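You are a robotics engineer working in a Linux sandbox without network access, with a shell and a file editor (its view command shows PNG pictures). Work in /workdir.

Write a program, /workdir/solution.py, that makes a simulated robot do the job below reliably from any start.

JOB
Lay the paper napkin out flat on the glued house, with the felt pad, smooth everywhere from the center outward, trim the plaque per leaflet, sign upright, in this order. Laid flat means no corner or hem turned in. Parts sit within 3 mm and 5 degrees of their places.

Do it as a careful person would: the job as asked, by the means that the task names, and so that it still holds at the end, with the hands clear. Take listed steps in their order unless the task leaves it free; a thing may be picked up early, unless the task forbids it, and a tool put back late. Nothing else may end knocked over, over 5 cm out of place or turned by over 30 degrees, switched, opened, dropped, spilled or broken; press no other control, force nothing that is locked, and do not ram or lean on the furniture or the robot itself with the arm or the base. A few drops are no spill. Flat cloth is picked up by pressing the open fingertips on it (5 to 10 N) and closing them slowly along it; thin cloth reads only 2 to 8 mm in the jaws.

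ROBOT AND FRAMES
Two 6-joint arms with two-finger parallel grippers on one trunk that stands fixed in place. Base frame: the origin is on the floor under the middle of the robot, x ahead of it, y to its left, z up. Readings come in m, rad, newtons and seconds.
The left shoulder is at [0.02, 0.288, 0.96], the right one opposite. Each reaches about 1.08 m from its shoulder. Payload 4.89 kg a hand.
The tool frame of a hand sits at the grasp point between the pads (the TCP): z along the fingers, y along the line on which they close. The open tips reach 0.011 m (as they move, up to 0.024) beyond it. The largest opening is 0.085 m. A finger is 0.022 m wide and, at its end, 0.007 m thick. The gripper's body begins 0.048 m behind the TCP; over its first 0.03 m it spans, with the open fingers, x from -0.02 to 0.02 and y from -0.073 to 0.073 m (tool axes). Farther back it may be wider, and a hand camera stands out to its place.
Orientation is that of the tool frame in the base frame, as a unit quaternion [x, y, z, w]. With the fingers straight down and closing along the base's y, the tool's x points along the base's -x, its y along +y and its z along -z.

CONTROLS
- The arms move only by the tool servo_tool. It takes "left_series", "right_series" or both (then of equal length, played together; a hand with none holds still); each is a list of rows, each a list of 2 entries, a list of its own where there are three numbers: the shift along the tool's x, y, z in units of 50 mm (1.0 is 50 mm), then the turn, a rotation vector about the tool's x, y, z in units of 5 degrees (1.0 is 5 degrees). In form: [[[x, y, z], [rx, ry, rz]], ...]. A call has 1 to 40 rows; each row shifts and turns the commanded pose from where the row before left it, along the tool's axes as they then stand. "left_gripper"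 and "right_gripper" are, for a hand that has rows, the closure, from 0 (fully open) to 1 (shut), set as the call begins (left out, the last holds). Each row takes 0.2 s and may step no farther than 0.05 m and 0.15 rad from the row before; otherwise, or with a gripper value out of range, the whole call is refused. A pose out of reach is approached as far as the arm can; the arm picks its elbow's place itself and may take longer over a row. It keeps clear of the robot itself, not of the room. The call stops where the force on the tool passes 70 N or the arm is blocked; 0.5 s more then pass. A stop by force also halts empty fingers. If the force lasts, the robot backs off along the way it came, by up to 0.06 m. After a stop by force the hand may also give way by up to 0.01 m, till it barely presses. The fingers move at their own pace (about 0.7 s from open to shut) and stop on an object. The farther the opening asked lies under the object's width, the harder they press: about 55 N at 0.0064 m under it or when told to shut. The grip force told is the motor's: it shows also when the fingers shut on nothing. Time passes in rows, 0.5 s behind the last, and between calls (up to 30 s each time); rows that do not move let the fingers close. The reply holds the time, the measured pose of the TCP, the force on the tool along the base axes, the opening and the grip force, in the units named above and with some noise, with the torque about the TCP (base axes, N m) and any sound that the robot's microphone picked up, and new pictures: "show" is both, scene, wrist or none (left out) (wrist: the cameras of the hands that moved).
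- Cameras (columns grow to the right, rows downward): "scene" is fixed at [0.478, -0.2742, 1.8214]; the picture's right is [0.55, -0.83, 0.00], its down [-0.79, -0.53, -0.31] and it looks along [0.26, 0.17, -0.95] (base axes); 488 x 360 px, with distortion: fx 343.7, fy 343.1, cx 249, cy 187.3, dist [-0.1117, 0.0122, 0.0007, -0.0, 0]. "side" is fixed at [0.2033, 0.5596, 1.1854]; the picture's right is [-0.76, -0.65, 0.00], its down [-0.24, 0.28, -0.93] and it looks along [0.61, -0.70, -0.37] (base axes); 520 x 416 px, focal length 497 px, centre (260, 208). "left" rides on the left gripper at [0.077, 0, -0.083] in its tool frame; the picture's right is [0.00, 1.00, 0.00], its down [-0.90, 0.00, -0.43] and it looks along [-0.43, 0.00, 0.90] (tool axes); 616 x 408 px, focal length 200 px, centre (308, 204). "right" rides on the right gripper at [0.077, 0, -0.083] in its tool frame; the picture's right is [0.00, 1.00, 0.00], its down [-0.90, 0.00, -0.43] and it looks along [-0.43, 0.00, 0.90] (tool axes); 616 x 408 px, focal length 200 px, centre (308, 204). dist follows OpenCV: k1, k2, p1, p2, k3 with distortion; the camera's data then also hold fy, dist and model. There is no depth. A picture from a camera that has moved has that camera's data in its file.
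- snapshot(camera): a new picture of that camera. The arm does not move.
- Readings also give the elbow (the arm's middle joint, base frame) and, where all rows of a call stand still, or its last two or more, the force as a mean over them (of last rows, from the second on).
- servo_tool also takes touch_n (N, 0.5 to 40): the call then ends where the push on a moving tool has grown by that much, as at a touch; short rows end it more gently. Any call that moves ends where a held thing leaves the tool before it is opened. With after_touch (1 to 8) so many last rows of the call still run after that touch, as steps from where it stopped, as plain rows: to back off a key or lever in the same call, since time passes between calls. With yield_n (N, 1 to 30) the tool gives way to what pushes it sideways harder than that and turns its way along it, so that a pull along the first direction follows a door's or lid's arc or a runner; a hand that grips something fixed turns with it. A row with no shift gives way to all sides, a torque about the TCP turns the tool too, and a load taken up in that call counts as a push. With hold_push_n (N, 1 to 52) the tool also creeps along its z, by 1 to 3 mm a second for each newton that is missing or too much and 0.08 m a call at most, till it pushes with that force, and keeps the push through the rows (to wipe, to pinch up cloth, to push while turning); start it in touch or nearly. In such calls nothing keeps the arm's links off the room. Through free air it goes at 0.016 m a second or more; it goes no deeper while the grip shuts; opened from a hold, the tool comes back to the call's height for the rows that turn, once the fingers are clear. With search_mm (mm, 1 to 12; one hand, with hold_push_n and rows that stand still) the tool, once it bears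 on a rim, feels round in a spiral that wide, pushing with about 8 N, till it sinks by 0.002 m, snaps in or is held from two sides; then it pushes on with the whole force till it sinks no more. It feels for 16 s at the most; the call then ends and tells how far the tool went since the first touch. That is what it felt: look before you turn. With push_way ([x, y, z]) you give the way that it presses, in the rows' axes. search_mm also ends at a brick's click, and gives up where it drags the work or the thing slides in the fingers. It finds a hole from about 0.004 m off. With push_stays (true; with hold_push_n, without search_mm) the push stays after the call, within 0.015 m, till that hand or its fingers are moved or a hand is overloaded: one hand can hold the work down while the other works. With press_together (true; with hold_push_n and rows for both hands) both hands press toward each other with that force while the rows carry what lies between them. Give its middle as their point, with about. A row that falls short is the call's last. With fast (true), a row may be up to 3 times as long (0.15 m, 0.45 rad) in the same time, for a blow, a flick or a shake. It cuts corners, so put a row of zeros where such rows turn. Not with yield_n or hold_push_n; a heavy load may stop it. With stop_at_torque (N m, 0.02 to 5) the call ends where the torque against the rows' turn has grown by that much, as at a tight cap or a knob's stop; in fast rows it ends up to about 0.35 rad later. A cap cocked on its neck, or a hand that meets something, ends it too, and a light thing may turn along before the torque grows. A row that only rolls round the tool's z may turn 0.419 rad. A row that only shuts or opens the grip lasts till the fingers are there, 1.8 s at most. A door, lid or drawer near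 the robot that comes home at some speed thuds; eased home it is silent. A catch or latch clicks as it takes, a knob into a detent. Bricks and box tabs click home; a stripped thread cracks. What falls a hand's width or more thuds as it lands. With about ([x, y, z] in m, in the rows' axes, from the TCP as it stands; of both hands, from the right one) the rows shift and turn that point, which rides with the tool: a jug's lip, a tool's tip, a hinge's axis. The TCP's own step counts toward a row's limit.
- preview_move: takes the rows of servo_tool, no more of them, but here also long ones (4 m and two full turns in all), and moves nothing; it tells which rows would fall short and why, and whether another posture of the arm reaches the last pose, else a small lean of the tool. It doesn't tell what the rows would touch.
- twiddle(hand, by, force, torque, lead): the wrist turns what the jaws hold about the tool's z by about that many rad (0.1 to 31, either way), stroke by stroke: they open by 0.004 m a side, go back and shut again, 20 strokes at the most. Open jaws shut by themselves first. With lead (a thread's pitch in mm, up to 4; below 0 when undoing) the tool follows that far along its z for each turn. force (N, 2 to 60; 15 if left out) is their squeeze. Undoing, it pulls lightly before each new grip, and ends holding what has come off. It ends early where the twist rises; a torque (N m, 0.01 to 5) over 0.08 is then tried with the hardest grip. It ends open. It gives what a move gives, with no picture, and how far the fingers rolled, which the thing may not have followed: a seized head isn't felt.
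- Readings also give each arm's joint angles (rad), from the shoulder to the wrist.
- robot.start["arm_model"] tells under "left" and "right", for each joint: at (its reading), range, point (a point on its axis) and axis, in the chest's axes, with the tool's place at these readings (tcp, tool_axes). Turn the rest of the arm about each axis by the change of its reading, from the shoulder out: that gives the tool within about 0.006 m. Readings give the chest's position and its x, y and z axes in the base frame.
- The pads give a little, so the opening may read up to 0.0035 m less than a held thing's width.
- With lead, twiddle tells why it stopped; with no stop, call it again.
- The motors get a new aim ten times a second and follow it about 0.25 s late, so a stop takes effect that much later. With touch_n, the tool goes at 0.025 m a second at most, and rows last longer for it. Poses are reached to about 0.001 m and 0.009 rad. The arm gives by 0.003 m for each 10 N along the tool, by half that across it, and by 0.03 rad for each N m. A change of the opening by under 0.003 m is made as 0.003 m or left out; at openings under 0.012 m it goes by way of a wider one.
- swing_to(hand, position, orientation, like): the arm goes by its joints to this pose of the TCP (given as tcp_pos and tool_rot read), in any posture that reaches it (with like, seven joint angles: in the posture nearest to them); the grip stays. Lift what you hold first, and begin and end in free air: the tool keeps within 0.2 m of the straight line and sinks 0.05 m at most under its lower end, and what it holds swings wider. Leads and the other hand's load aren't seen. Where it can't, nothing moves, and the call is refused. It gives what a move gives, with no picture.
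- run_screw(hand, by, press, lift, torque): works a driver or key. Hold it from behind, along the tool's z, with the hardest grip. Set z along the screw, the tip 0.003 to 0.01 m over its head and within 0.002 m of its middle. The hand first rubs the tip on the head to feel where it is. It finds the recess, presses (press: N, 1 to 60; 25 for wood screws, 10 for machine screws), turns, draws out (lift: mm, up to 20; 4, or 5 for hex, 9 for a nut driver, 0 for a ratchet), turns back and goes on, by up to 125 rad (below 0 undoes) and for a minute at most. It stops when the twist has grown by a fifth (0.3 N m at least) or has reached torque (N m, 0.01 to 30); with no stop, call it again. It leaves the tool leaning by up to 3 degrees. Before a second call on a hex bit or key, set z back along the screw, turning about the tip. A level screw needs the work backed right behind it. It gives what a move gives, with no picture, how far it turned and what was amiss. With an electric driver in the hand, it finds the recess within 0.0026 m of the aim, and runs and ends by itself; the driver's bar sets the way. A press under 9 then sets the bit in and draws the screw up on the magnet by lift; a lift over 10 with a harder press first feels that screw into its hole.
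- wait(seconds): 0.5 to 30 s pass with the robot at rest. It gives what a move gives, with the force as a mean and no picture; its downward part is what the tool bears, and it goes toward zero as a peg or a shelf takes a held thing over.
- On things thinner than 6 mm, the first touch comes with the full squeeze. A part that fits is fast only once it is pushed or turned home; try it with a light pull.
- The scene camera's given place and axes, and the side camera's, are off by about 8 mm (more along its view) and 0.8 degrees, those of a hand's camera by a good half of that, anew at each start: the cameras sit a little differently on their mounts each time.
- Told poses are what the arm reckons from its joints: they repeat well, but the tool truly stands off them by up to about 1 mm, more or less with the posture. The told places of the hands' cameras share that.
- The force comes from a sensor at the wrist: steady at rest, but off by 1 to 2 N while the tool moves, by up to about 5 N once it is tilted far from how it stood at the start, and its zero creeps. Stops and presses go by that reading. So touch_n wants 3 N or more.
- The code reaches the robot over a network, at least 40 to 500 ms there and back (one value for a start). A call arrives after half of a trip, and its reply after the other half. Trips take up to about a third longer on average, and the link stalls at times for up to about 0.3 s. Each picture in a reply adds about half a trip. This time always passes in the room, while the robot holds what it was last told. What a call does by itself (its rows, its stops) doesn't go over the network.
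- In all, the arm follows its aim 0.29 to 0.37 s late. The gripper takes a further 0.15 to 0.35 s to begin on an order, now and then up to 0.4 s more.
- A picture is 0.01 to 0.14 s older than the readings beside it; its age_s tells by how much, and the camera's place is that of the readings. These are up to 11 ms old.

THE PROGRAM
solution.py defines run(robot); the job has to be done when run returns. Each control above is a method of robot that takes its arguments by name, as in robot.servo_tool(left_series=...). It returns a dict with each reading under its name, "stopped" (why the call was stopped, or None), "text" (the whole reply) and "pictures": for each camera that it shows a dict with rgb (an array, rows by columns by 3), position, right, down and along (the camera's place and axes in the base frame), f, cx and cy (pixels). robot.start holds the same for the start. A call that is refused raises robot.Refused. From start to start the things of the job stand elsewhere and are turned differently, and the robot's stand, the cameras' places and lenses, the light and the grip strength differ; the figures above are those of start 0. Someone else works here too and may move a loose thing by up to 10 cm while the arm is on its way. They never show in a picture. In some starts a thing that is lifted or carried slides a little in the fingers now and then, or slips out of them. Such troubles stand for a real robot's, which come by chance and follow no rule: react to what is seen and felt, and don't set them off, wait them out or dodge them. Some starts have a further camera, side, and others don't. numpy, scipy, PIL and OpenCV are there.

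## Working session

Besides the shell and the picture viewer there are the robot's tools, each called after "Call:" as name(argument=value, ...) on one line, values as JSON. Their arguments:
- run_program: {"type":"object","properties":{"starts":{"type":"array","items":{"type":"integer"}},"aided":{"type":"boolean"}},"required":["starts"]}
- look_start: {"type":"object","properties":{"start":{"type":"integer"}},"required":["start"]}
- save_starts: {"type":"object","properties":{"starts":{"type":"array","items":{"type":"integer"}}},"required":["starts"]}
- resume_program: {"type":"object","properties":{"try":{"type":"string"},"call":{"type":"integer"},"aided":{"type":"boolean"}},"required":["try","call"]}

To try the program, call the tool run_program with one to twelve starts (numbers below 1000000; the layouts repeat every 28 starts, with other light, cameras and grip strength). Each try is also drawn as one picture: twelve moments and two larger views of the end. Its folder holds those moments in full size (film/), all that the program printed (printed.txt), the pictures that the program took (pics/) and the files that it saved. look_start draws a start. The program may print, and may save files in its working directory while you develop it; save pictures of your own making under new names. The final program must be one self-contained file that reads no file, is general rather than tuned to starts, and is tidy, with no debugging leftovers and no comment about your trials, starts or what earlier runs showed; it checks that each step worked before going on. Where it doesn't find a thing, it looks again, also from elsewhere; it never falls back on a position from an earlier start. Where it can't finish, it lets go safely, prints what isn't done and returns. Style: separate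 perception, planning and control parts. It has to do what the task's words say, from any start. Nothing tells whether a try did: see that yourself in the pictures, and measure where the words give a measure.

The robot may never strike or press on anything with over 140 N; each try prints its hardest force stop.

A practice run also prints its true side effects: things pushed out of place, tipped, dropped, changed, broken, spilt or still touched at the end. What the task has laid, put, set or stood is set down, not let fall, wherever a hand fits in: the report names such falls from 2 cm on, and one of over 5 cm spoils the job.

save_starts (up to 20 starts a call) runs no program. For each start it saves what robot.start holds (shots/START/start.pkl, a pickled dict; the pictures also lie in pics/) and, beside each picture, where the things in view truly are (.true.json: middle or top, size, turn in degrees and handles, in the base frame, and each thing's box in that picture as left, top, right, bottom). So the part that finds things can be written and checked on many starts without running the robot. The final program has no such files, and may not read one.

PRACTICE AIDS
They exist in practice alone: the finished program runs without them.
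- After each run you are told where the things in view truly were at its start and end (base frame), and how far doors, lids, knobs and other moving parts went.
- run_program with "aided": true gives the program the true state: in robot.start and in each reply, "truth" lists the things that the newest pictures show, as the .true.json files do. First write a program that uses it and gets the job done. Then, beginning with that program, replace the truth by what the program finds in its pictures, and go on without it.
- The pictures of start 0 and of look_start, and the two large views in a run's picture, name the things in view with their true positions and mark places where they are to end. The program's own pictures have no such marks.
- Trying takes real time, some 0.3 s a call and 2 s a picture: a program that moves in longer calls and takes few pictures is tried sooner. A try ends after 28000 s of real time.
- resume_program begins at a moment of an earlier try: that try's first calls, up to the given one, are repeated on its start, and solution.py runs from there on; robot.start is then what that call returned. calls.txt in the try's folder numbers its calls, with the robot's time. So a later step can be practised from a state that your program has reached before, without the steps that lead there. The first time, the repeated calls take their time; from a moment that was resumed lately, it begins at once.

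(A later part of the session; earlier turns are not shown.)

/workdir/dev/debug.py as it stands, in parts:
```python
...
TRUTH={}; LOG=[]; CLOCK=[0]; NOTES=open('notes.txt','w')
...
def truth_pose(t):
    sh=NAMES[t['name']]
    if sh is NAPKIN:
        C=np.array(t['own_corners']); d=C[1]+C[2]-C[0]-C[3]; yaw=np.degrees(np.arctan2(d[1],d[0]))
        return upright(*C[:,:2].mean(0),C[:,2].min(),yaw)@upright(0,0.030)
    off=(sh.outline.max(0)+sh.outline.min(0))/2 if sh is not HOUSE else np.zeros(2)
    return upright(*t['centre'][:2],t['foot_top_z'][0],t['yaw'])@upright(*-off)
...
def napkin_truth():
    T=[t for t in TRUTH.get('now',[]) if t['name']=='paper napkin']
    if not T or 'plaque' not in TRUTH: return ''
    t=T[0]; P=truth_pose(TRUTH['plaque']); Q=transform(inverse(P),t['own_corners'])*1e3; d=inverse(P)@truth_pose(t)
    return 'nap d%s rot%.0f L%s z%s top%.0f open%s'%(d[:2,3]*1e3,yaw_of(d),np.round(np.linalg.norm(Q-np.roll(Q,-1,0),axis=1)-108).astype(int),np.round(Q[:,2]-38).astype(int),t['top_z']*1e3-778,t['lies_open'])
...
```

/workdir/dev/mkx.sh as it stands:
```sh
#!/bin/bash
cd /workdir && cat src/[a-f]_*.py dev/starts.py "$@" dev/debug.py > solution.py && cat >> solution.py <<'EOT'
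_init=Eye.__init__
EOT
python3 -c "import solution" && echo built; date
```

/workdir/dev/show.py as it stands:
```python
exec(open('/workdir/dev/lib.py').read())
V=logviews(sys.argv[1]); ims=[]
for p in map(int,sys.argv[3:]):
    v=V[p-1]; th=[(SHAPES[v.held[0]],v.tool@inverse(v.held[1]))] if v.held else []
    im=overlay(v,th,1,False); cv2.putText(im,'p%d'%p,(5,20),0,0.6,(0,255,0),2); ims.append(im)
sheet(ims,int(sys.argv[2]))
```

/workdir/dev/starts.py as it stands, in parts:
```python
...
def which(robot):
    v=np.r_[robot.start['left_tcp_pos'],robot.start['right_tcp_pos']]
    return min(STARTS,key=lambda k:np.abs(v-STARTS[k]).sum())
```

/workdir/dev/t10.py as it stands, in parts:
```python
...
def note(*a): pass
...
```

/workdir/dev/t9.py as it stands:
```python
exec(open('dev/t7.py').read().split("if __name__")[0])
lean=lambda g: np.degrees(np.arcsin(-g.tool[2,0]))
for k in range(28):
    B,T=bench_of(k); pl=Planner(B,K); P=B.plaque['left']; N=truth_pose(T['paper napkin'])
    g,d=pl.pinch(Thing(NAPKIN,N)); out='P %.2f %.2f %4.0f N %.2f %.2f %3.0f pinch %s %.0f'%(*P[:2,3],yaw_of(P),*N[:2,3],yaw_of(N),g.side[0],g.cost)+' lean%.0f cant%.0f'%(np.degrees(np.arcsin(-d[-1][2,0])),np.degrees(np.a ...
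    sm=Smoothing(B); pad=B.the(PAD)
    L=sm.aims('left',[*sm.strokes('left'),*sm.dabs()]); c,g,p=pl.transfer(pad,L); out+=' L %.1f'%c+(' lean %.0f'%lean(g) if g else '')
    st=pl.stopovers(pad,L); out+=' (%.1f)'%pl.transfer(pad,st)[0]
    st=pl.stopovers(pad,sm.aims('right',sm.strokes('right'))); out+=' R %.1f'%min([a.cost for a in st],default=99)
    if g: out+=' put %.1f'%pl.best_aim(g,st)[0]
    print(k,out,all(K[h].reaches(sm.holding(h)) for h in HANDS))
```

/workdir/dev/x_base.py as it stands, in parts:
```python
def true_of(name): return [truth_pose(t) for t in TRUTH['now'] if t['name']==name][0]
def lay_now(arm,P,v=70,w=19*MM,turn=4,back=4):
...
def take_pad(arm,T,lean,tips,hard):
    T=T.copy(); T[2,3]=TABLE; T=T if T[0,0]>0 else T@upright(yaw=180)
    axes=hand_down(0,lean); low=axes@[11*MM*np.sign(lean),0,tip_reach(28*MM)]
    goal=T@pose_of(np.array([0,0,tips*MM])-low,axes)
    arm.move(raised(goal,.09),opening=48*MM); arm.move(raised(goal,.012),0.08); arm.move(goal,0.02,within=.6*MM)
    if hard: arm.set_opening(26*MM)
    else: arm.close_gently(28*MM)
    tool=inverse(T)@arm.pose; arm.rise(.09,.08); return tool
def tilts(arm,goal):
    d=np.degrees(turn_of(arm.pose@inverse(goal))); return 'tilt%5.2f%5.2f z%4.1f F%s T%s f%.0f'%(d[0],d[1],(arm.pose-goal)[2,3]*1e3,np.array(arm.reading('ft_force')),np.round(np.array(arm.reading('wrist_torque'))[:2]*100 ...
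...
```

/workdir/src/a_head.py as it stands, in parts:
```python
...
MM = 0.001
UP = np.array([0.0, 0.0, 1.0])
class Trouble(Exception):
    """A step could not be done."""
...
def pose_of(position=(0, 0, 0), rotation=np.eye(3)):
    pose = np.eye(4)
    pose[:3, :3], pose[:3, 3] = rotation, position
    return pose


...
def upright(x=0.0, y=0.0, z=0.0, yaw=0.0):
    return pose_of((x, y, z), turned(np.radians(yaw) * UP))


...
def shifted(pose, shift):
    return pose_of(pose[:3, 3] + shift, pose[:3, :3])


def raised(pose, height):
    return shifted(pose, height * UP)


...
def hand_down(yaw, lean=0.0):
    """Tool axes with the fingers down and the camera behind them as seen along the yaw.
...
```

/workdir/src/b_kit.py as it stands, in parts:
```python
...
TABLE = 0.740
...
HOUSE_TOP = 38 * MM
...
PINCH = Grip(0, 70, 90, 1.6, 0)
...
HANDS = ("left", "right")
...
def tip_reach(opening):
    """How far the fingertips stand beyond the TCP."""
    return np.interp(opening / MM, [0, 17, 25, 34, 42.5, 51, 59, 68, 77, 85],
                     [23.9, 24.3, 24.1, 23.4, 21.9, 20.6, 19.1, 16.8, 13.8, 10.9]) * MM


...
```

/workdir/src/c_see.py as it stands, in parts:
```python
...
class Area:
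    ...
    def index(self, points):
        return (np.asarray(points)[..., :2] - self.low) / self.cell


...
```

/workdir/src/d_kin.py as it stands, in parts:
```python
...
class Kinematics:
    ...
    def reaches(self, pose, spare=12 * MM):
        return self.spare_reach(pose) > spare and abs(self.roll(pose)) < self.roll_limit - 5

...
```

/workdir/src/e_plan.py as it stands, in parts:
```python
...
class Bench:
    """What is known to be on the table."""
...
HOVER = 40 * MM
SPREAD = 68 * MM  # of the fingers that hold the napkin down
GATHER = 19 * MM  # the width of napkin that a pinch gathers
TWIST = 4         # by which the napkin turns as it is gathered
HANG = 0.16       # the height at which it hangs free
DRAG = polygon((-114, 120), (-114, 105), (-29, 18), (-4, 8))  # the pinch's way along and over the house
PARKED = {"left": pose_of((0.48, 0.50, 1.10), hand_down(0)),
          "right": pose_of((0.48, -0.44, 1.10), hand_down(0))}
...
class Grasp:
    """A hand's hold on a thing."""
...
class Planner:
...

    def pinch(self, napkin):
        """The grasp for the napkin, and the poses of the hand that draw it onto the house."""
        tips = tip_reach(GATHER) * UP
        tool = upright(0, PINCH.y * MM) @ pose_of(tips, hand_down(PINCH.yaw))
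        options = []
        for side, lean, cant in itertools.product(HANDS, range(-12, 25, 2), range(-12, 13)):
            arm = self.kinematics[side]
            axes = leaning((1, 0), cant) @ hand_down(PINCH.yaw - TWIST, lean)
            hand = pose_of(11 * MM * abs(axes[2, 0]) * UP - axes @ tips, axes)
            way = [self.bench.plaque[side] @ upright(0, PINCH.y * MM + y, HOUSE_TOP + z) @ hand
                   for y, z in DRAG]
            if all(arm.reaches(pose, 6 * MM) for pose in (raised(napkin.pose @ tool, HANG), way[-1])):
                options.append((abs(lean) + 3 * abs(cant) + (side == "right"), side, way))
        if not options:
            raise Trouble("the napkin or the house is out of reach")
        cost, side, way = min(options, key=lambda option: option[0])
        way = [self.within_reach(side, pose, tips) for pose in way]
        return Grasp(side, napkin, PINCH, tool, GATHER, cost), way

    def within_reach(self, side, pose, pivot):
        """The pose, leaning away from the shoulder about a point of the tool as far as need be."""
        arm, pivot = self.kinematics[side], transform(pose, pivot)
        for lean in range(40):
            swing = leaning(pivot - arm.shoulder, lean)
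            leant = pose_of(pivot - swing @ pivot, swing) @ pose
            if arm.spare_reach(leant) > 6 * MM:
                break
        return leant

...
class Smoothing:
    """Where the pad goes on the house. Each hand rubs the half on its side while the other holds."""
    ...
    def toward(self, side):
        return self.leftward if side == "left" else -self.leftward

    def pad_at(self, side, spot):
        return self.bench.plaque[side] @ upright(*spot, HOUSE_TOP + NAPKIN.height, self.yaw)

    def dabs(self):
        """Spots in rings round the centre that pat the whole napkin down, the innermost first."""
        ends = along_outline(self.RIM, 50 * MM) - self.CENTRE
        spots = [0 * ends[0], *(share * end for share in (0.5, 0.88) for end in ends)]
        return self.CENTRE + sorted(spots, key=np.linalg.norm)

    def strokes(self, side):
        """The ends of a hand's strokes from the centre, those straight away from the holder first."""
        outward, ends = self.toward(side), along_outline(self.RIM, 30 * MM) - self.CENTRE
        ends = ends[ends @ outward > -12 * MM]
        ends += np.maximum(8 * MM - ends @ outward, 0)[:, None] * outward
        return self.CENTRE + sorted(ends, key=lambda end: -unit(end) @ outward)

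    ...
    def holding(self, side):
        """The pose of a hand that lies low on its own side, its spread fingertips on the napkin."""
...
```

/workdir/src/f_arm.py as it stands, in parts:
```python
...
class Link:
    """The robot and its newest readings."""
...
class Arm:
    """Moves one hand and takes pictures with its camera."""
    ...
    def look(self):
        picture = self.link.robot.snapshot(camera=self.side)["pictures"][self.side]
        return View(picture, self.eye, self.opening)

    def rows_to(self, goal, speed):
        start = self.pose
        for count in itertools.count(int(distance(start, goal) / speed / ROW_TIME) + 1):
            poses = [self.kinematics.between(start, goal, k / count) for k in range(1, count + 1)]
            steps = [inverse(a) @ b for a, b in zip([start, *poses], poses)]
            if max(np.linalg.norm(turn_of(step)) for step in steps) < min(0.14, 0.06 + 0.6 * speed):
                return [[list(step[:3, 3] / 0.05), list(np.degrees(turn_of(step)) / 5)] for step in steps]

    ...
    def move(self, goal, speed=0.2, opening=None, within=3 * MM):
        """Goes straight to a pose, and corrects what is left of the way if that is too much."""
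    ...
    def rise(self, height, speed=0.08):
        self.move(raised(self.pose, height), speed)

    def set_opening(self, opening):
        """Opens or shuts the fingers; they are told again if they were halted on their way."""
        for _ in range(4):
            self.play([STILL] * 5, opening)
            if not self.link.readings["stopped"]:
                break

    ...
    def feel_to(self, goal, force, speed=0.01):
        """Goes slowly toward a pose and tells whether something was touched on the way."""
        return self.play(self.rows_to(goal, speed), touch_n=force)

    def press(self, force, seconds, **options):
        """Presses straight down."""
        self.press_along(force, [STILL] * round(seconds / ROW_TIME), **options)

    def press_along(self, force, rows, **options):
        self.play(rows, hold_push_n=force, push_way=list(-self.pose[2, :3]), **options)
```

```bash
cd /workdir && python3 - <<'E'
p='src/e_plan.py'; s=open(p).read()
a=s.index('    def pinch(self, napkin):'); b=s.index('    def within_reach(')
s=s[:a]+'''    def pinch(self, napkin):
        """The grasp for the napkin, and the poses of the hand that draw it onto the house."""
        tips, options = tip_reach(GATHER) * UP, []
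        for side, skew, lean in itertools.product(HANDS, (0, -8, 8, 180), range(-24, 25, 2)):
            tool = upright(0, PINCH.y * MM) @ pose_of(tips, hand_down(PINCH.yaw + skew))
            axes = hand_down(PINCH.yaw + skew - TWIST, lean)
            hand = pose_of(11 * MM * abs(axes[2, 0]) * UP - axes @ tips, axes)
            way = [self.bench.plaque[side] @ upright(0, PINCH.y * MM + y, HOUSE_TOP + z) @ hand
                   for y, z in DRAG]
            arm = self.kinematics[side]
            if (arm.reaches(raised(napkin.pose @ tool, HANG), 6 * MM) and arm.reaches(way[-1], 6 * MM)
                    and arm.reaches(way[0], -np.inf)):
                cost = abs(lean) + (side == "right") + 20 * bool(skew)
                options.append((Grasp(side, napkin, PINCH, tool, GATHER, cost), way))
        if not options:
            raise Trouble("the napkin or the house is out of reach")
        grasp, way = min(options, key=lambda option: option[0].cost)
        return grasp, [self.within_reach(grasp.side, pose, tips) for pose in way]

'''+s[b:]
s=s.replace('''        spots = [0 * ends[0], *(share * end for share in (0.5, 0.88) for end in ends)]
        return self.CENTRE + sorted(spots, key=np.linalg.norm)''','''        return self.CENTRE + sorted([0 * ends[0], *(0.5 * ends)], key=np.linalg.norm)''')
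open(p,'w').write(s)
E
python3 dev/t9.py | grep -E "^(10|21|7|2) "
cat > dev/x_rub.py <<'E'
BASE=dict(lean=16,tips=10,N=4,speed=0.022,dabs=1,still=1.4,hold=6)
VAR={3:dict(),5:dict(),13:dict(dabs=0,speed=0.04,still=0.8),12:dict(dabs=0,speed=0.04,still=0.8)}
def short(): return napkin_truth()[4:]
def rub(arm,holder,plan,tool,N,speed,still,hold,**k):
    at=lambda spot: plan.pad_at(arm.side,spot)@tool
    aside=raised(at(plan.CENTRE+0.08*plan.toward(arm.side)),HOVER); arm.move(raised(aside,.03),.15); arm.move(aside,.1)
    H=plan.holding(holder.side)
    holder.move(raised(H,.15),opening=SPREAD); holder.move(raised(H,7*MM),0.08,within=1*MM); holder.feel_to(raised(H,-.01),4); holder.press(hold,1.0,push_stays=True)
    note('hold',holder.look() and short())
    for end in plan.strokes(arm.side):
        down=at(plan.CENTRE); arm.move(raised(down,.015),.1); arm.move(raised(down,.003),.05); arm.press(N,still)
        arm.press_along(N,arm.rows_to(shifted(arm.pose,(at(end)-down)[:3,3]),speed)); s=tilts(arm,at(end)); arm.rise(.015)
        note(end/MM,s,holder.look() and short())
    arm.move(aside,.1); holder.rise(.06,.05); note('off',holder.look() and short()); holder.move(PARKED[holder.side])
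def rub_try(robot,**V):
    link=Link(robot); L,R=Arm(link,'left'),Arm(link,'right'); P=truth_pose(TRUTH['plaque']); T=true_of('felt pad')
    R.move(PARKED['right']); lay_now(L,P); note('laid',L.look() and short())
    tool=take_pad(L,T,V['lean'],V['tips'],1)
    plan=Smoothing(Bench({s:P for s in HANDS},[],None,None))
    L.move(raised(plan.pad_at('left',plan.CENTRE)@tool,.05),.12)
    if V['dabs']:
        for spot in plan.dabs():
            goal=plan.pad_at('left',spot)@tool
            L.move(raised(goal,.015),.1); L.move(raised(goal,.003),.05); L.press(V['N'],V['still']); L.rise(.015)
        L.rise(.05); note('dabbed',L.look() and short())
    rub(L,R,plan,tool,**V)
    S=upright(0.72,0.21,TABLE); L.move(raised(S@tool,.08),.12); L.move(raised(S@tool,.006),.05); L.feel_to(raised(S@tool,-.006),4); L.set_opening(.048); L.rise(.1); L.look(); L.move(PARKED['left'])
    R.move(raised(S@tool,.15)); R.look(); tool=take_pad(R,true_of('felt pad'),V['lean'],V['tips'],1)
    rub(R,L,plan,tool,**V)
    R.move(raised(plan.pad_at('right',plan.CENTRE)@tool,.12),.12); note('END',R.look() and short())
def run(robot):
    k=which(robot); note(k,VAR[k]); rub_try(robot,**{**BASE,**VAR[k]})
E
dev/mkx.sh dev/x_base.py dev/x_rub.py
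```

```text
2 P 0.86 0.02    2 N 0.75 0.22 -90 pinch l 0 lean-0 cant0[5, 4, 0, 0] roll-109 L 1.5 lean -16 (1.5) R 1.6 put 1.6 True
7 P 0.83 -0.11    2 N 0.80 0.12 -90 pinch l 0 lean-0 cant0[14, 13, 0, 0] roll-116 L 2.1 lean -24 (2.1) R 0.0 put 0.0 True
10 P 0.83 -0.01   86 N 0.75 0.22 -90 pinch l 0 lean-0 cant0[5, 5, 0, 0] roll169 L 1.7 lean 16 (1.7) R 0.7 put 0.7 True
21 P 0.80 0.01   85 N 0.75 0.22 -90 pinch l 0 lean-0 cant0[0, 0, 0, 0] roll170 L 0.7 lean 8 (0.7) R 0.5 put 0.5 True
built
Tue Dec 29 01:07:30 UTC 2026
```

Call:
run_program(starts=[3,5,12,13], aided=true)

```text
start 3: the program ran to its end; ended at 458 s after 223 calls; force stops 0; side effects: none; picture: runs/055_start3/film.png
truly, at the start (base frame, m): paper napkin middle [0.732, 0.222, 0.741], its own corners [[0.664, 0.276, 0.74], [0.664, 0.168, 0.74], [0.772, 0.168, 0.74], [0.773, 0.276, 0.741]], 100% lying open; glued house top [0.765, 0.014, 0.778], turned -89.0 degrees; felt pad middle [0.902, 0.368, 0.759], turned 14.0 degrees; plaque middle [0.777, 0.014, 0.759], turned -89.0 degrees; roof slat middle [0.832, -0.328, 0.756], turned 160.0 degrees; roof slat middle [0.716, -0.399, 0.756], turned -58.0 degrees; chimney middle [0.67, -0.194, 0.755], turned 4.0 degrees; flat tree middle [0.771, -0.221, 0.753], turned -179.0 degrees; flat tree middle [0.929, -0.195, 0.753], turned -35.0 degrees; star middle [0.84, -0.427, 0.75], turned 75.0 degrees; snowflake disc middle [0.64, 0.355, 0.75], turned 94.0 degrees; noel sign middle [0.682, -0.489, 0.75], turned 178.0 degrees; gold tree middle [0.677, 0.407, 0.772], turned 180.0 degrees
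truly, at the end (base frame, m): paper napkin middle [0.672, -0.016, 0.77], its own corners [[0.689, 0.034, 0.775], [0.633, -0.014, 0.781], [0.647, -0.044, 0.759], [0.679, 0.002, 0.774]], 29% lying open; glued house top [0.765, 0.014, 0.778], turned -89.0 degrees; felt pad middle [0.763, 0.013, 0.921], turned 1.0 degrees; plaque middle [0.777, 0.014, 0.759], turned -89.0 degrees; roof slat middle [0.832, -0.328, 0.756], turned 160.0 degrees; roof slat middle [0.716, -0.399, 0.756], turned -58.0 degrees; chimney middle [0.67, -0.194, 0.755], turned 4.0 degrees; flat tree middle [0.771, -0.221, 0.753], turned -179.0 degrees; flat tree middle [0.929, -0.195, 0.753], turned -35.0 degrees; star middle [0.84, -0.427, 0.75], turned 75.0 degrees; snowflake disc middle [0.64, 0.355, 0.75], turned 94.0 degrees; noel sign middle [0.682, -0.489, 0.75], turned 178.0 degrees; tiny house middle [0.677, 0.475, 0.773], turned -84.0 degrees; gold tree middle [0.677, 0.407, 0.772], turned 180.0 degrees; favor base middle [0.675, 0.58, 0.753], turned -90.0 degrees; leaflet middle [1.149, -0.119, 0.873], turned -89.0 degrees

start 5: the program ran to its end; ended at 389 s after 228 calls; force stops 0; side effects: none; picture: runs/055_start5/film.png
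truly, at the start (base frame, m): paper napkin middle [0.732, 0.222, 0.741], its own corners [[0.664, 0.276, 0.74], [0.664, 0.168, 0.74], [0.772, 0.168, 0.74], [0.773, 0.276, 0.741]], 100% lying open; glued house top [0.753, 0.012, 0.778], turned -92.0 degrees; felt pad middle [0.85, 0.346, 0.759], turned 143.0 degrees; plaque middle [0.765, 0.012, 0.759], turned -92.0 degrees; roof slat middle [0.633, -0.208, 0.756], turned -87.0 degrees; roof slat middle [0.778, -0.456, 0.756], turned -169.0 degrees; chimney middle [0.709, -0.346, 0.755], turned -44.0 degrees; flat tree middle [0.773, -0.193, 0.753], turned -178.0 degrees; flat tree middle [0.883, -0.365, 0.753], turned 95.0 degrees; star middle [0.885, -0.197, 0.75], turned -171.0 degrees; snowflake disc middle [0.726, 0.334, 0.75], turned 167.0 degrees; noel sign middle [0.692, -0.2, 0.75], turned -87.0 degrees; gold tree middle [0.677, 0.407, 0.772], turned 180.0 degrees; tiny house middle [0.677, 0.475, 0.773], turned -84.0 degrees
truly, at the end (base frame, m): paper napkin middle [0.75, 0.08, 0.77], its own corners [[0.686, 0.116, 0.761], [0.697, 0.068, 0.788], [0.783, 0.066, 0.783], [0.79, 0.096, 0.767]], 39% lying open; glued house top [0.753, 0.012, 0.778], turned -92.0 degrees; felt pad middle [0.752, 0.013, 0.919], turned 178.0 degrees; plaque middle [0.765, 0.012, 0.759], turned -92.0 degrees; roof slat middle [0.633, -0.208, 0.756], turned -87.0 degrees; roof slat middle [0.778, -0.456, 0.756], turned -169.0 degrees; chimney middle [0.709, -0.346, 0.755], turned -44.0 degrees; flat tree middle [0.773, -0.193, 0.753], turned -178.0 degrees; flat tree middle [0.883, -0.365, 0.753], turned 95.0 degrees; star middle [0.885, -0.197, 0.75], turned -171.0 degrees; snowflake disc middle [0.726, 0.334, 0.75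], turned 167.0 degrees; noel sign middle [0.692, -0.2, 0.75], turned -87.0 degrees; leaflet middle [1.11, -0.057, 0.873], turned -77.0 degrees; tiny house middle [0.677, 0.475, 0.773], turned -84.0 degrees; gold tree middle [0.677, 0.407, 0.772], turned 180.0 degrees; favor base middle [0.675, 0.58, 0.753], turned -90.0 degrees

start 12: the program ran to its end; ended at 327 s after 189 calls; force stops 0; side effects: none; picture: runs/055_start12/film.png
truly, at the start (base frame, m): paper napkin middle [0.732, 0.222, 0.741], its own corners [[0.664, 0.276, 0.74], [0.664, 0.168, 0.74], [0.772, 0.168, 0.74], [0.773, 0.276, 0.741]], 100% lying open; glued house top [0.784, 0.006, 0.778], turned -94.0 degrees; felt pad middle [0.86, 0.344, 0.759], turned -152.0 degrees; plaque middle [0.796, 0.005, 0.759], turned -94.0 degrees; roof slat middle [0.81, -0.454, 0.756], turned 177.0 degrees; roof slat middle [0.698, -0.431, 0.756], turned 95.0 degrees; chimney middle [0.915, -0.203, 0.755], turned -41.0 degrees; flat tree middle [0.936, -0.328, 0.753], turned -157.0 degrees; flat tree middle [0.789, -0.246, 0.753], turned -139.0 degrees; star middle [0.613, -0.229, 0.75], turned 132.0 degrees; snowflake disc middle [0.738, 0.309, 0.75], turned 162.0 degrees; noel sign middle [0.705, -0.218, 0.75], turned 101.0 degrees; gold tree middle [0.677, 0.407, 0.772], turned 180.0 degrees; tiny house middle [0.677, 0.475, 0.773], turned -84.0 degrees
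truly, at the end (base frame, m): paper napkin middle [0.744, -0.064, 0.767], its own corners [[0.712, -0.034, 0.802], [0.674, -0.092, 0.759], [0.775, -0.091, 0.764], [0.78, -0.055, 0.772]], 41% lying open; glued house top [0.784, 0.006, 0.778], turned -94.0 degrees; felt pad middle [0.783, 0.005, 0.92], turned 176.0 degrees; plaque middle [0.796, 0.005, 0.759], turned -94.0 degrees; roof slat middle [0.81, -0.454, 0.756], turned 177.0 degrees; roof slat middle [0.698, -0.431, 0.756], turned 95.0 degrees; chimney middle [0.915, -0.203, 0.755], turned -41.0 degrees; flat tree middle [0.936, -0.328, 0.753], turned -157.0 degrees; flat tree middle [0.789, -0.246, 0.753], turned -139.0 degrees; star middle [0.613, -0.229, 0.75], turned 132.0 degrees; snowflake disc middle [0.738, 0.309, 0.75], turned 162.0 degrees; noel sign middle [0.705, -0.218, 0.75], turned 101.0 degrees; leaflet middle [1.114, 0.114, 0.873], turned -99.0 degrees; tiny house middle [0.677, 0.475, 0.773], turned -84.0 degrees; gold tree middle [0.677, 0.407, 0.772], turned 180.0 degrees

start 13: the program ran to its end; ended at 280 s after 180 calls; force stops 0; side effects: none; picture: runs/055_start13/film.png
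truly, at the start (base frame, m): paper napkin middle [0.732, 0.222, 0.741], its own corners [[0.664, 0.276, 0.74], [0.664, 0.168, 0.74], [0.772, 0.168, 0.74], [0.773, 0.276, 0.741]], 100% lying open; glued house top [0.77, 0.013, 0.778], turned -86.0 degrees; felt pad middle [0.667, 0.341, 0.759], turned -82.0 degrees; plaque middle [0.782, 0.014, 0.759], turned -86.0 degrees; roof slat middle [0.64, -0.252, 0.756], turned -80.0 degrees; roof slat middle [0.925, -0.352, 0.756], turned 154.0 degrees; chimney middle [0.799, -0.353, 0.755], turned 78.0 degrees; flat tree middle [0.794, -0.225, 0.753], turned -169.0 degrees; flat tree middle [0.677, -0.484, 0.753], turned -99.0 degrees; star middle [0.909, -0.27, 0.75], turned -108.0 degrees; snowflake disc middle [0.623, 0.239, 0.75], turned 60.0 degrees; noel sign middle [0.708, -0.252, 0.75], turned -97.0 degrees; gold tree middle [0.677, 0.407, 0.772], turned 180.0 degrees; tiny house middle [0.677, 0.475, 0.773], turned -84.0 degrees
truly, at the end (base frame, m): paper napkin middle [0.735, -0.065, 0.766], its own corners [[0.714, -0.047, 0.767], [0.676, -0.072, 0.776], [0.769, -0.09, 0.758], [0.761, -0.047, 0.76]], 36% lying open; glued house top [0.77, 0.013, 0.778], turned -86.0 degrees; felt pad middle [0.768, 0.013, 0.92], turned 4.0 degrees; plaque middle [0.782, 0.014, 0.759], turned -86.0 degrees; roof slat middle [0.64, -0.252, 0.756], turned -80.0 degrees; roof slat middle [0.925, -0.352, 0.756], turned 154.0 degrees; chimney middle [0.799, -0.353, 0.755], turned 78.0 degrees; flat tree middle [0.794, -0.225, 0.753], turned -169.0 degrees; flat tree middle [0.677, -0.484, 0.753], turned -99.0 degrees; star middle [0.909, -0.27, 0.75], turned -108.0 degrees; snowflake disc middle [0.623, 0.239, 0.75],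 turned 60.0 degrees; noel sign middle [0.708, -0.252, 0.75], turned -97.0 degrees; leaflet middle [1.121, 0.027, 0.873], turned -74.0 degrees; tiny house middle [0.677, 0.475, 0.773], turned -84.0 degrees; gold tree middle [0.677, 0.407, 0.772], turned 180.0 degrees; favor base middle [0.675, 0.58, 0.753], turned -90.0 degrees
```

```bash
cd /workdir; for d in runs/055*; do echo $d; cut -c1-170 $d/notes.txt; tail -3 $d/printed.txt; done
```

```text
runs/055_start12
   0 p0 12 {'dabs': 0, 'speed': 0.04, 'still': 0.8}
  54 p1 laid d[-0.2  1.7] rot4 L[ 0  1 -5  0] z[0 0 1 3] top12 open1.0
  86 p2 hold d[-0.6  1. ] rot5 L[ 0  1 -5  1] z[0 0 1 3] top11 open1.0
  95 p3 [-44.   -3.5] tilt-0.29 0.06 z-0.2 F[ 0.3 -2.4  4.4] T[-5 10] f18 d[-0.9 -0.3] rot5 L[-6 -1 -6 -2] z[ 1  0  4 10] top18 open1.0
 103 p4 [-44. -27.] tilt-0.48-0.06 z 0.0 F[ 0.9 -1.5  3.5] T[-6  8] f18 d[-0.   0.5] rot4 L[ -8  -3 -10  -7] z[ 2  0  5 10] top23 open0.95
 112 p5 [-44.  20.] tilt 0.01 0.39 z-0.1 F[-1.6 -0.6  4. ] T[-10   7] f18 d[ 2.3 -0.6] rot7 L[-22  -3 -12  -9] z[ 0  0  5 13] top16 open0.85
 121 p6 [-44.  -50.5] tilt-0.11 0.17 z-0.2 F[ 0.9 -0.4  3.3] T[-18   5] f18 d[ 1.4 -3.5] rot8 L[-21  -6 -12  -9] z[ 6  0  6 10] top17 open0.84
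 130 p7 [-44. -74.] tilt-0.13 0.04 z-0.2 F[ 1.3 -0.6  4.8] T[-17   0] f18 d[-0.  -7.4] rot14 L[-19  -5 -17 -28] z[ 0  0  6 10] top34 open0.67
 139 p8 [-29.3  36.3] tilt-0.02 0.17 z-0.3 F[-1.8  0.8  4.7] T[-20  12] f18 d[16.4 11. ] rot-10 L[ -9  -4 -47 -27] z[10  0  5  9] top16 open0.6
 148 p9 [-14.7 -74. ] tilt 0.03-0.31 z 0.0 F[ 1.2 -1.   4. ] T[-12   0] f18 d[10.2  2.5] rot3 L[-12  -6 -46 -18] z[6 2 6 6] top14 open0.6
 157 p10 [-14.7  52.7] tilt-0.18 0.06 z-0.2 F[-1.1 -0.2  3.3] T[-10   9] f18 d[13.4  7.9] rot-4 L[-14  -5 -44 -14] z[5 0 6 4] top8 open0.66
 166 p11 [-8. 69.] tilt 0.23 0.27 z-0.3 F[-2.5  0.2  4.5] T[-11   1] f18 d[30.1 11.7] rot-15 L[-28  -6 -72 -26] z[16  1  6 12] top17 open0.43
 173 p12 off d[29.8 11.6] rot-16 L[-27  -7 -70 -26] z[13  1  6 11] top18 open0.45
 228 p15 hold d[29.8 11.6] rot-16 L[-27  -7 -70 -26] z[13  1  6 11] top18 open0.45
 238 p16 [44.  -3.5] tilt 0.32-0.15 z-0.8 F[-1.6  1.3  3.4] T[ 18 -23] f19 d[84.4  3.7] rot-23 L[-26  -7 -71 -28] z[ 26 -19 -14  -6] top26 open0.42
 247 p17 [ 44. -27.] tilt 0.07-0.61 z-0.6 F[-0.3  1.6  3.8] T[ 17 -29] f19 d[93.3 -1.4] rot-29 L[-30  -7 -73 -29] z[ 37 -19 -14  -5] top37 open0.38
 256 p18 [44. 20.] tilt 0.21 0.08 z-1.3 F[-3.1  1.5  4.9] T[ 19 -21] f18 d[83.6 -0.7] rot-21 L[-26  -7 -72 -28] z[ 26 -19 -14  -6] top26 open0.42
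 265 p19 [ 44.  -50.5] tilt 0.18-0.73 z-1.4 F[1.9 0.8 4.3] T[ 21 -25] f19 d[92.  -6.8] rot-26 L[-29  -7 -74 -28] z[ 39 -18 -14  -4] top39 open0.38
 275 p20 [ 44. -74.] tilt 0.21-0.37 z-1.2 F[1.4 0.4 3.4] T[ 25 -31] f19 d[ 97.4 -28.5] rot-28 L[-32  -7 -74 -29] z[ 36 -18 -14  -4] top36 open0.36
 285 p21 [29.3 36.3] tilt 0.07-0.14 z-1.7 F[-2.4  0.8  3.7] T[ 18 -13] f19 d[ 87.6 -27.4] rot-21 L[-26  -7 -71 -31] z[ 24 -19 -14  -6] top24 open0.41
 294 p22 [ 14.7 -74. ] tilt 0.20-0.37 z-1.7 F[ 2.2 -0.1  3.9] T[  5 -23] f19 d[ 87.6 -27.4] rot-21 L[-26  -7 -71 -31] z[ 24 -19 -14  -6] top24 open0.41
 305 p23 [14.7 52.7] tilt 0.07-0.14 z-1.8 F[-4.   0.   4.2] T[ 21 -23] f18 d[ 87.6 -27.4] rot-21 L[-26  -7 -71 -31] z[ 24 -19 -14  -6] top24 open0.41
 316 p24 [ 8. 69.] tilt 0.18-0.26 z-1.7 F[-3.1 -0.7  5. ] T[15 -3] f19 d[ 87.6 -27.4] rot-21 L[-26  -7 -71 -31] z[ 24 -19 -14  -6] top24 open0.41
 320 p25 off d[ 87.6 -27.4] rot-21 L[-26  -7 -71 -31] z[ 24 -19 -14  -6] top24 open0.41
 327 p26 END d[ 87.6 -27.4] rot-21 L[-26  -7 -71 -31] z[ 24 -19 -14  -6] top24 open0.41
runs/055_start13
   0 p0 13 {'dabs': 0, 'speed': 0.04, 'still': 0.8}
  47 p1 laid d[-0.2  1.4] rot1 L[ 0 -1 -3  1] z[0 0 1 2] top8 open1.0
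  75 p2 hold d[0.2 1.6] rot1 L[ 0 -1 -3  0] z[0 0 2 3] top8 open1.0
  82 p3 [-44.   -3.5] tilt-0.04 0.06 z-0.2 F[ 0.8 -1.2  3.6] T[-10  -3] f18 d[ 0.2 -1.5] rot4 L[-4 -2 -5  1] z[5 0 3 9] top14 open1.0
  90 p4 [-44. -27.] tilt-0.21-0.06 z-0.1 F[ 0.9 -1.2  3.3] T[-3 -4] f17 d[ 0.5 -1.8] rot4 L[-5 -2 -6 -2] z[ 0  0  3 13] top13 open1.0
  98 p5 [-44.  20.] tilt-0.15 0.17 z-0.2 F[-0.5  0.   2.1] T[-5 -4] f17 d[13.3  8.7] rot-10 L[ -4  -2 -30  -7] z[12  3  1  8] top20 open0.84
 105 p6 [-44.  -50.5] tilt 0.04-0.28 z-0.5 F[ 0.9 -1.3  3. ] T[-5  2] f16 d[24.   3.8] rot-5 L[-32  -2 -51 -27] z[18  0  0 14] top25 open0.54
 113 p7 [-44. -74.] tilt-0.32-0.07 z-0.3 F[ 1.  -1.   3.7] T[ -1 -12] f17 d[30.9  5.9] rot-11 L[-34  -2 -63 -34] z[16  0  0  1] top24 open0.48
 121 p8 [-29.3  36.3] tilt-0.21 0.05 z-0.6 F[-2.3 -0.9  3.8] T[ -3 -13] f17 d[32.9  7. ] rot-14 L[-32  -2 -65 -38] z[14  0  0  1] top26 open0.47
 129 p9 [-14.7 -74. ] tilt-0.34-0.18 z-0.8 F[ 0.9 -0.6  3.7] T[  4 -14] f17 d[31.3  2.8] rot-4 L[-52  -2 -63 -26] z[13  0  0  8] top23 open0.46
 137 p10 [-14.7  52.7] tilt 0.06 0.06 z-0.5 F[-2.4 -0.2  4.5] T[ -8 -12] f17 d[37.6  8. ] rot-18 L[-37  -2 -65 -49] z[8 0 1 2] top26 open0.47
 145 p11 [-8. 69.] tilt-0.10-0.06 z-0.6 F[-2.9  0.1  4.2] T[ -5 -12] f17 d[38.3  8.2] rot-20 L[-36  -2 -66 -53] z[2 2 1 3] top25 open0.48
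 150 p12 off d[38.3  7.9] rot-20 L[-36  -3 -67 -53] z[2 3 1 3] top25 open0.48
 199 p15 hold d[38.7  7.8] rot-20 L[-37  -3 -67 -53] z[2 3 1 3] top25 open0.48
 207 p16 [44.  -3.5] tilt 0.18-0.23 z-0.8 F[-0.6  1.8  4.6] T[ 8 14] f21 d[ 93.1 -23.9] rot-65 L[-60 -18 -66 -45] z[ 11  21 -17 -11] top25 open0.39
 214 p17 [ 44. -27.] tilt-0.12-0.24 z-0.6 F[0.7 2.2 3.4] T[1 5] f21 d[ 99.4 -66. ] rot-125 L[-72 -17 -75 -63] z[ 21  20 -19  13] top27 open0.25
 222 p18 [44. 20.] tilt-0.07-0.01 z-0.7 F[-1.1  0.3  3.9] T[ 3 10] f21 d[ 96.3 -31.4] rot-72 L[-65 -20 -67 -60] z[ 12  17 -20 -14] top22 open0.33
 229 p19 [ 44.  -50.5] tilt 0.06-0.34 z-0.6 F[1.4 0.8 3.6] T[8 4] f21 d[ 94.  -28.8] rot-40 L[-61 -12 -65 -61] z[  0   6 -20 -17] top11 open0.32
 237 p20 [ 44. -74.] tilt 0.22-0.35 z-0.7 F[2.7 1.5 3.9] T[-4 -1] f21 d[ 87.8 -30.9] rot-27 L[-62 -12 -64 -61] z[-11  -3 -20 -18] top2 open0.36
 245 p21 [29.3 36.3] tilt 0.18 0.23 z-0.6 F[-1.1  1.1  3.7] T[-1  4] f21 d[ 87.8 -30.9] rot-27 L[-62 -12 -64 -61] z[-11  -3 -20 -18] top2 open0.36
 253 p22 [ 14.7 -74. ] tilt 0.03-0.47 z-0.9 F[2.6 1.3 3.9] T[-2 10] f21 d[ 87.8 -30.9] rot-27 L[-62 -12 -64 -61] z[-11  -3 -20 -18] top2 open0.36
 261 p23 [14.7 52.7] tilt-0.09-0.36 z-0.9 F[-2.1  0.3  5.2] T[-2  2] f21 d[ 87.8 -30.9] rot-27 L[-62 -12 -64 -61] z[-11  -3 -20 -18] top2 open0.36
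 270 p24 [ 8. 69.] tilt 0.46 0.12 z-2.7 F[-2.  0.  4.] T[0 5] f21 d[ 88.2 -30.8] rot-28 L[-62 -12 -64 -60] z[-11  -3 -20 -18] top2 open0.36
 274 p25 off d[ 88.2 -30.8] rot-28 L[-62 -12 -64 -60] z[-11  -2 -20 -18] top3 open0.36
 280 p26 END d[ 88.2 -30.8] rot-28 L[-62 -12 -64 -60] z[-11  -2 -20 -18] top3 open0.36
runs/055_start3
   0 p0 3 {}
  53 p1 laid d[-1.8  0.2] rot2 L[ 0  0 -3  1] z[0 0 3 0] top8 open1.0
 150 p2 dabbed d[ 52.3 -47. ] rot-68 L[-14 -78 -15  -2] z[ 7 41 30  8] top52 open0.7
 166 p3 hold d[ 52.5 -42.8] rot-64 L[-16 -71 -22  -4] z[ 6 45 29 13] top45 open0.71
 177 p4 [-44.   -3.5] tilt-0.02 0.01 z-0.8 F[-1.1 -1.1  3.9] T[-7 -6] f17 d[ 54.4 -40.4] rot-62 L[-19 -70 -25 -15] z[ 2 48 30 18] top48 open0.63
 188 p5 [-44. -27.] tilt-0.13-0.45 z-0.8 F[-0.5 -1.4  3.9] T[1 1] f18 d[ 41.5 -41.6] rot-45 L[-24 -68 -25 -26] z[ 9 41 29 15] top41 open0.59
 200 p6 [-44.  20.] tilt-0.02 0.24 z-0.6 F[-1.6 -1.   3.7] T[-15 -15] f17 d[ 41.1 -40.6] rot-45 L[-25 -67 -23 -26] z[ 9 41 29  8] top42 open0.57
 211 p7 [-44.  -50.5] tilt-0.34 0.23 z-0.4 F[ 0.1 -1.4  4.1] T[ -3 -21] f17 d[ 40.6 -44.2] rot-42 L[-40 -65 -29 -37] z[10 41 29 11] top47 open0.5
 224 p8 [-44. -74.] tilt-0.24-0.33 z-0.7 F[ 1.7 -0.9  3.4] T[-5  2] f17 d[ 36.3 -44.7] rot-32 L[-43 -64 -33 -46] z[21 42 29 16] top45 open0.43
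 235 p9 [-29.3  36.3] tilt-0.24 0.01 z-0.8 F[-1.7 -0.8  3.8] T[-11  -9] f17 d[ 43.8 -22.7] rot-41 L[-37 -56 -27 -77] z[ 2 53 29  3] top53 open0.35
 247 p10 [-14.7 -74. ] tilt-0.03-0.33 z-0.9 F[1.7 0.5 3.9] T[-10   1] f17 d[ 22.2 -52.5] rot10 L[-38 -78 -46 -69] z[23 48 27  8] top51 open0.27
 259 p11 [-14.7  52.7] tilt-0.26 0.36 z-0.8 F[-1.8 -0.2  4.4] T[-9 -4] f17 d[ 23.6 -42.8] rot-6 L[-34 -69 -40 -72] z[13 51 28  4] top51 open0.26
 272 p12 [-8. 69.] tilt-0.08-0.22 z-1.3 F[-1.5  0.   2.8] T[-10  -5] f17 d[ 24.1 -42.3] rot-7 L[-33 -68 -40 -72] z[13 52 28  4] top52 open0.26
 278 p13 off d[ 25.1 -42.6] rot-11 L[-34 -72 -40 -72] z[13 52 30  2] top52 open0.28
 338 p16 hold d[ 24.8 -42.3] rot-10 L[-34 -72 -39 -72] z[13 52 30  1] top52 open0.28
 349 p17 [44.  -3.5] tilt 0.06 0.34 z-0.6 F[1.3 3.1 3.6] T[-8 21] f18 d[ 24.8 -42.3] rot-10 L[-34 -72 -39 -72] z[13 52 30  1] top52 open0.28
 360 p18 [ 44. -27.] tilt 0.30-0.58 z-0.7 F[3.2 3.3 4.1] T[-17  14] f18 d[ 27.9 -45.4] rot-13 L[-35 -69 -38 -74] z[15 50 26  6] top56 open0.25
 371 p19 [44. 20.] tilt 0.16 0.12 z-0.8 F[-0.4  3.1  4.8] T[-8 20] f18 d[ 25.8 -42.8] rot-13 L[-35 -71 -39 -72] z[13 52 30  2] top53 open0.27
 383 p20 [ 44.  -50.5] tilt 0.10-0.58 z-1.0 F[2.7 3.4 5.1] T[-11  20] f18 d[ 42.9 -87.8] rot-45 L[-36 -77 -51 -74] z[ 24  -1 -18  13] top25 open0.27
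 395 p21 [ 44. -74.] tilt 0.27 0.00 z-0.8 F[2.8 2.9 2.8] T[-14  22] f17 d[ 38.4 -93.8] rot-44 L[-34 -68 -50 -74] z[ -3   3 -19  -4] top9 open0.29
 407 p22 [29.3 36.3] tilt-0.02 0.00 z-1.3 F[-0.3  2.   4.1] T[-5 22] f18 d[ 38.4 -93.8] rot-44 L[-34 -68 -50 -74] z[ -3   3 -19  -4] top9 open0.29
 418 p23 [ 14.7 -74. ] tilt 0.00-0.36 z-1.2 F[2.  1.7 2.8] T[-7 16] f17 d[ 38.4 -93.8] rot-44 L[-34 -68 -50 -74] z[ -3   3 -19  -4] top9 open0.29
 430 p24 [14.7 52.7] tilt 0.25 0.23 z-2.4 F[0.1 2.3 2.5] T[-13  17] f18 d[ 38.4 -93.8] rot-44 L[-34 -68 -50 -74] z[ -3   3 -19  -4] top9 open0.29
 443 p25 [ 8. 69.] tilt-0.09 0.34 z-3.2 F[0.  1.6 3.1] T[-16  24] f18 d[ 38.4 -93.8] rot-44 L[-34 -68 -50 -74] z[ -3   3 -19  -4] top9 open0.29
 450 p26 off d[ 38.4 -93.8] rot-44 L[-34 -68 -50 -74] z[ -3   3 -19  -4] top9 open0.29
 457 p27 END d[ 38.4 -93.8] rot-44 L[-34 -68 -50 -74] z[ -3   3 -19  -4] top9 open0.29
runs/055_start5
   0 p0 5 {}
  46 p1 laid d[8.2 1.9] rot7 L[  0   0 -10   0] z[ 0  0  0 12] top13 open1.0
 130 p2 dabbed d[-12.2   5.8] rot0 L[-16 -11 -46   1] z[26 23  1 20] top26 open0.75
 144 p3 hold d[-12.2   5.8] rot0 L[-16 -11 -46   1] z[26 23  1 20] top26 open0.75
 153 p4 [-44.   -3.5] tilt-0.13-0.11 z-0.6 F[-0.7 -0.1  2.6] T[-15  -7] f20 d[-70.4   7.3] rot25 L[-35 -24 -74  -3] z[30 13  0 -7] top32 open0.44
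 162 p5 [-44. -27.] tilt-0.02-0.22 z-0.8 F[ 0.8 -0.1  2.9] T[-13  -7] f20 d[-77.1   4.7] rot8 L[-52 -23 -73  -2] z[-17  11   5 -10] top18 open0.41
 172 p6 [-44.  20.] tilt-0.12 0.25 z-1.0 F[-0.3 -0.5  2.2] T[-14  -4] f20 d[-78.6   4.3] rot15 L[-52 -23 -72  -1] z[-16  15   4 -11] top20 open0.41
 182 p7 [-44.  -50.5] tilt 0.09-0.45 z-1.2 F[1.  0.1 3.3] T[-16   7] f20 d[-82.1   4.3] rot16 L[-53 -25 -72  -1] z[-20  19   5 -10] top19 open0.36
 192 p8 [-44. -74.] tilt-0.02-0.11 z-1.0 F[1.2 0.  3. ] T[-14  -4] f20 d[-77.3   2.3] rot5 L[-53 -23 -74  -1] z[-16  15   6 -11] top17 open0.4
 202 p9 [-29.3  36.3] tilt 0.09-0.34 z-1.0 F[-2.7  0.1  6.2] T[-15  12] f20 d[-75.4   1.9] rot4 L[-53 -22 -74  -1] z[-16   9   6 -11] top18 open0.4
 212 p10 [-14.7 -74. ] tilt-0.24 0.01 z-0.9 F[1.7 0.6 3.4] T[-14  -8] f20 d[-75.4   1.9] rot4 L[-53 -22 -74  -1] z[-16   9   6 -11] top18 open0.4
 222 p11 [-14.7  52.7] tilt-0.13 0.12 z-1.3 F[-3.3  1.4  5.3] T[-16 -11] f20 d[-75.4   1.9] rot4 L[-53 -22 -74  -1] z[-16   9   6 -11] top18 open0.4
 233 p12 [-8. 69.] tilt 0.23-0.00 z-1.3 F[-1.5  0.6  2.9] T[-23  -3] f21 d[-75.4   1.9] rot4 L[-53 -22 -74  -1] z[-16   9   6 -11] top18 open0.4
 238 p13 off d[-75.4   1.9] rot4 L[-53 -22 -74  -1] z[-16   9   6 -11] top18 open0.4
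 287 p16 hold d[-76.6   0.9] rot7 L[-52 -22 -78  -2] z[-16  11   1  -8] top17 open0.39
 298 p17 [44.  -3.5] tilt 0.08-0.12 z-0.6 F[0.9 2.2 2.9] T[ 7 10] f20 d[-76.6   0.9] rot7 L[-52 -22 -78  -2] z[-16  11   1  -7] top17 open0.39
 307 p18 [ 44. -27.] tilt 0.45-0.13 z-0.6 F[0.8 2.1 2.6] T[-5 -7] f20 d[-77.    1.1] rot8 L[-52 -21 -78  -2] z[-16  11   1  -7] top17 open0.39
 316 p19 [44. 20.] tilt 0.14-0.01 z-0.6 F[-0.7  2.2  3.2] T[-3  3] f20 d[-77.    1.1] rot8 L[-52 -21 -78  -2] z[-16  11   1  -7] top17 open0.39
 326 p20 [ 44.  -50.5] tilt 0.15-0.37 z-0.7 F[1.1 2.  2.9] T[-12  -6] f20 d[-77.    1.1] rot8 L[-52 -21 -78  -2] z[-16  11   1  -7] top17 open0.39
 336 p21 [ 44. -74.] tilt 0.14-0.12 z-0.7 F[2.6 2.1 3.2] T[ 0 -1] f20 d[-77.    1.1] rot8 L[-52 -21 -78  -2] z[-16  11   1  -7] top17 open0.39
 347 p22 [29.3 36.3] tilt 0.32-0.24 z-0.7 F[-0.9  1.7  3. ] T[-5  1] f20 d[-77.    1.1] rot8 L[-52 -21 -78  -2] z[-16  11   1  -7] top17 open0.39
 357 p23 [ 14.7 -74. ] tilt 0.14-0.23 z-0.9 F[2.9 0.9 3.3] T[ 5 -6] f20 d[-77.    1.1] rot8 L[-52 -21 -78  -2] z[-16  11   1  -7] top17 open0.39
 367 p24 [14.7 52.7] tilt 0.19-0.01 z-0.8 F[-2.1  0.8  3.7] T[ 0 -3] f20 d[-77.3   1.1] rot8 L[-52 -21 -79  -2] z[-16  11   1  -7] top17 open0.39
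 378 p25 [ 8. 69.] tilt 0.07 0.33 z-1.3 F[-2.1  0.6  3.7] T[-6 -1] f20 d[-77.3   1.1] rot8 L[-52 -21 -79  -2] z[-16  11   1  -7] top17 open0.39
 383 p26 off d[-76.1   1.3] rot5 L[-52 -22 -73  -2] z[-17  10   5 -11] top19 open0.39
 389 p27 END d[-76.1   1.3] rot5 L[-52 -22 -73  -2] z[-17  10   5 -11] top19 open0.39
```

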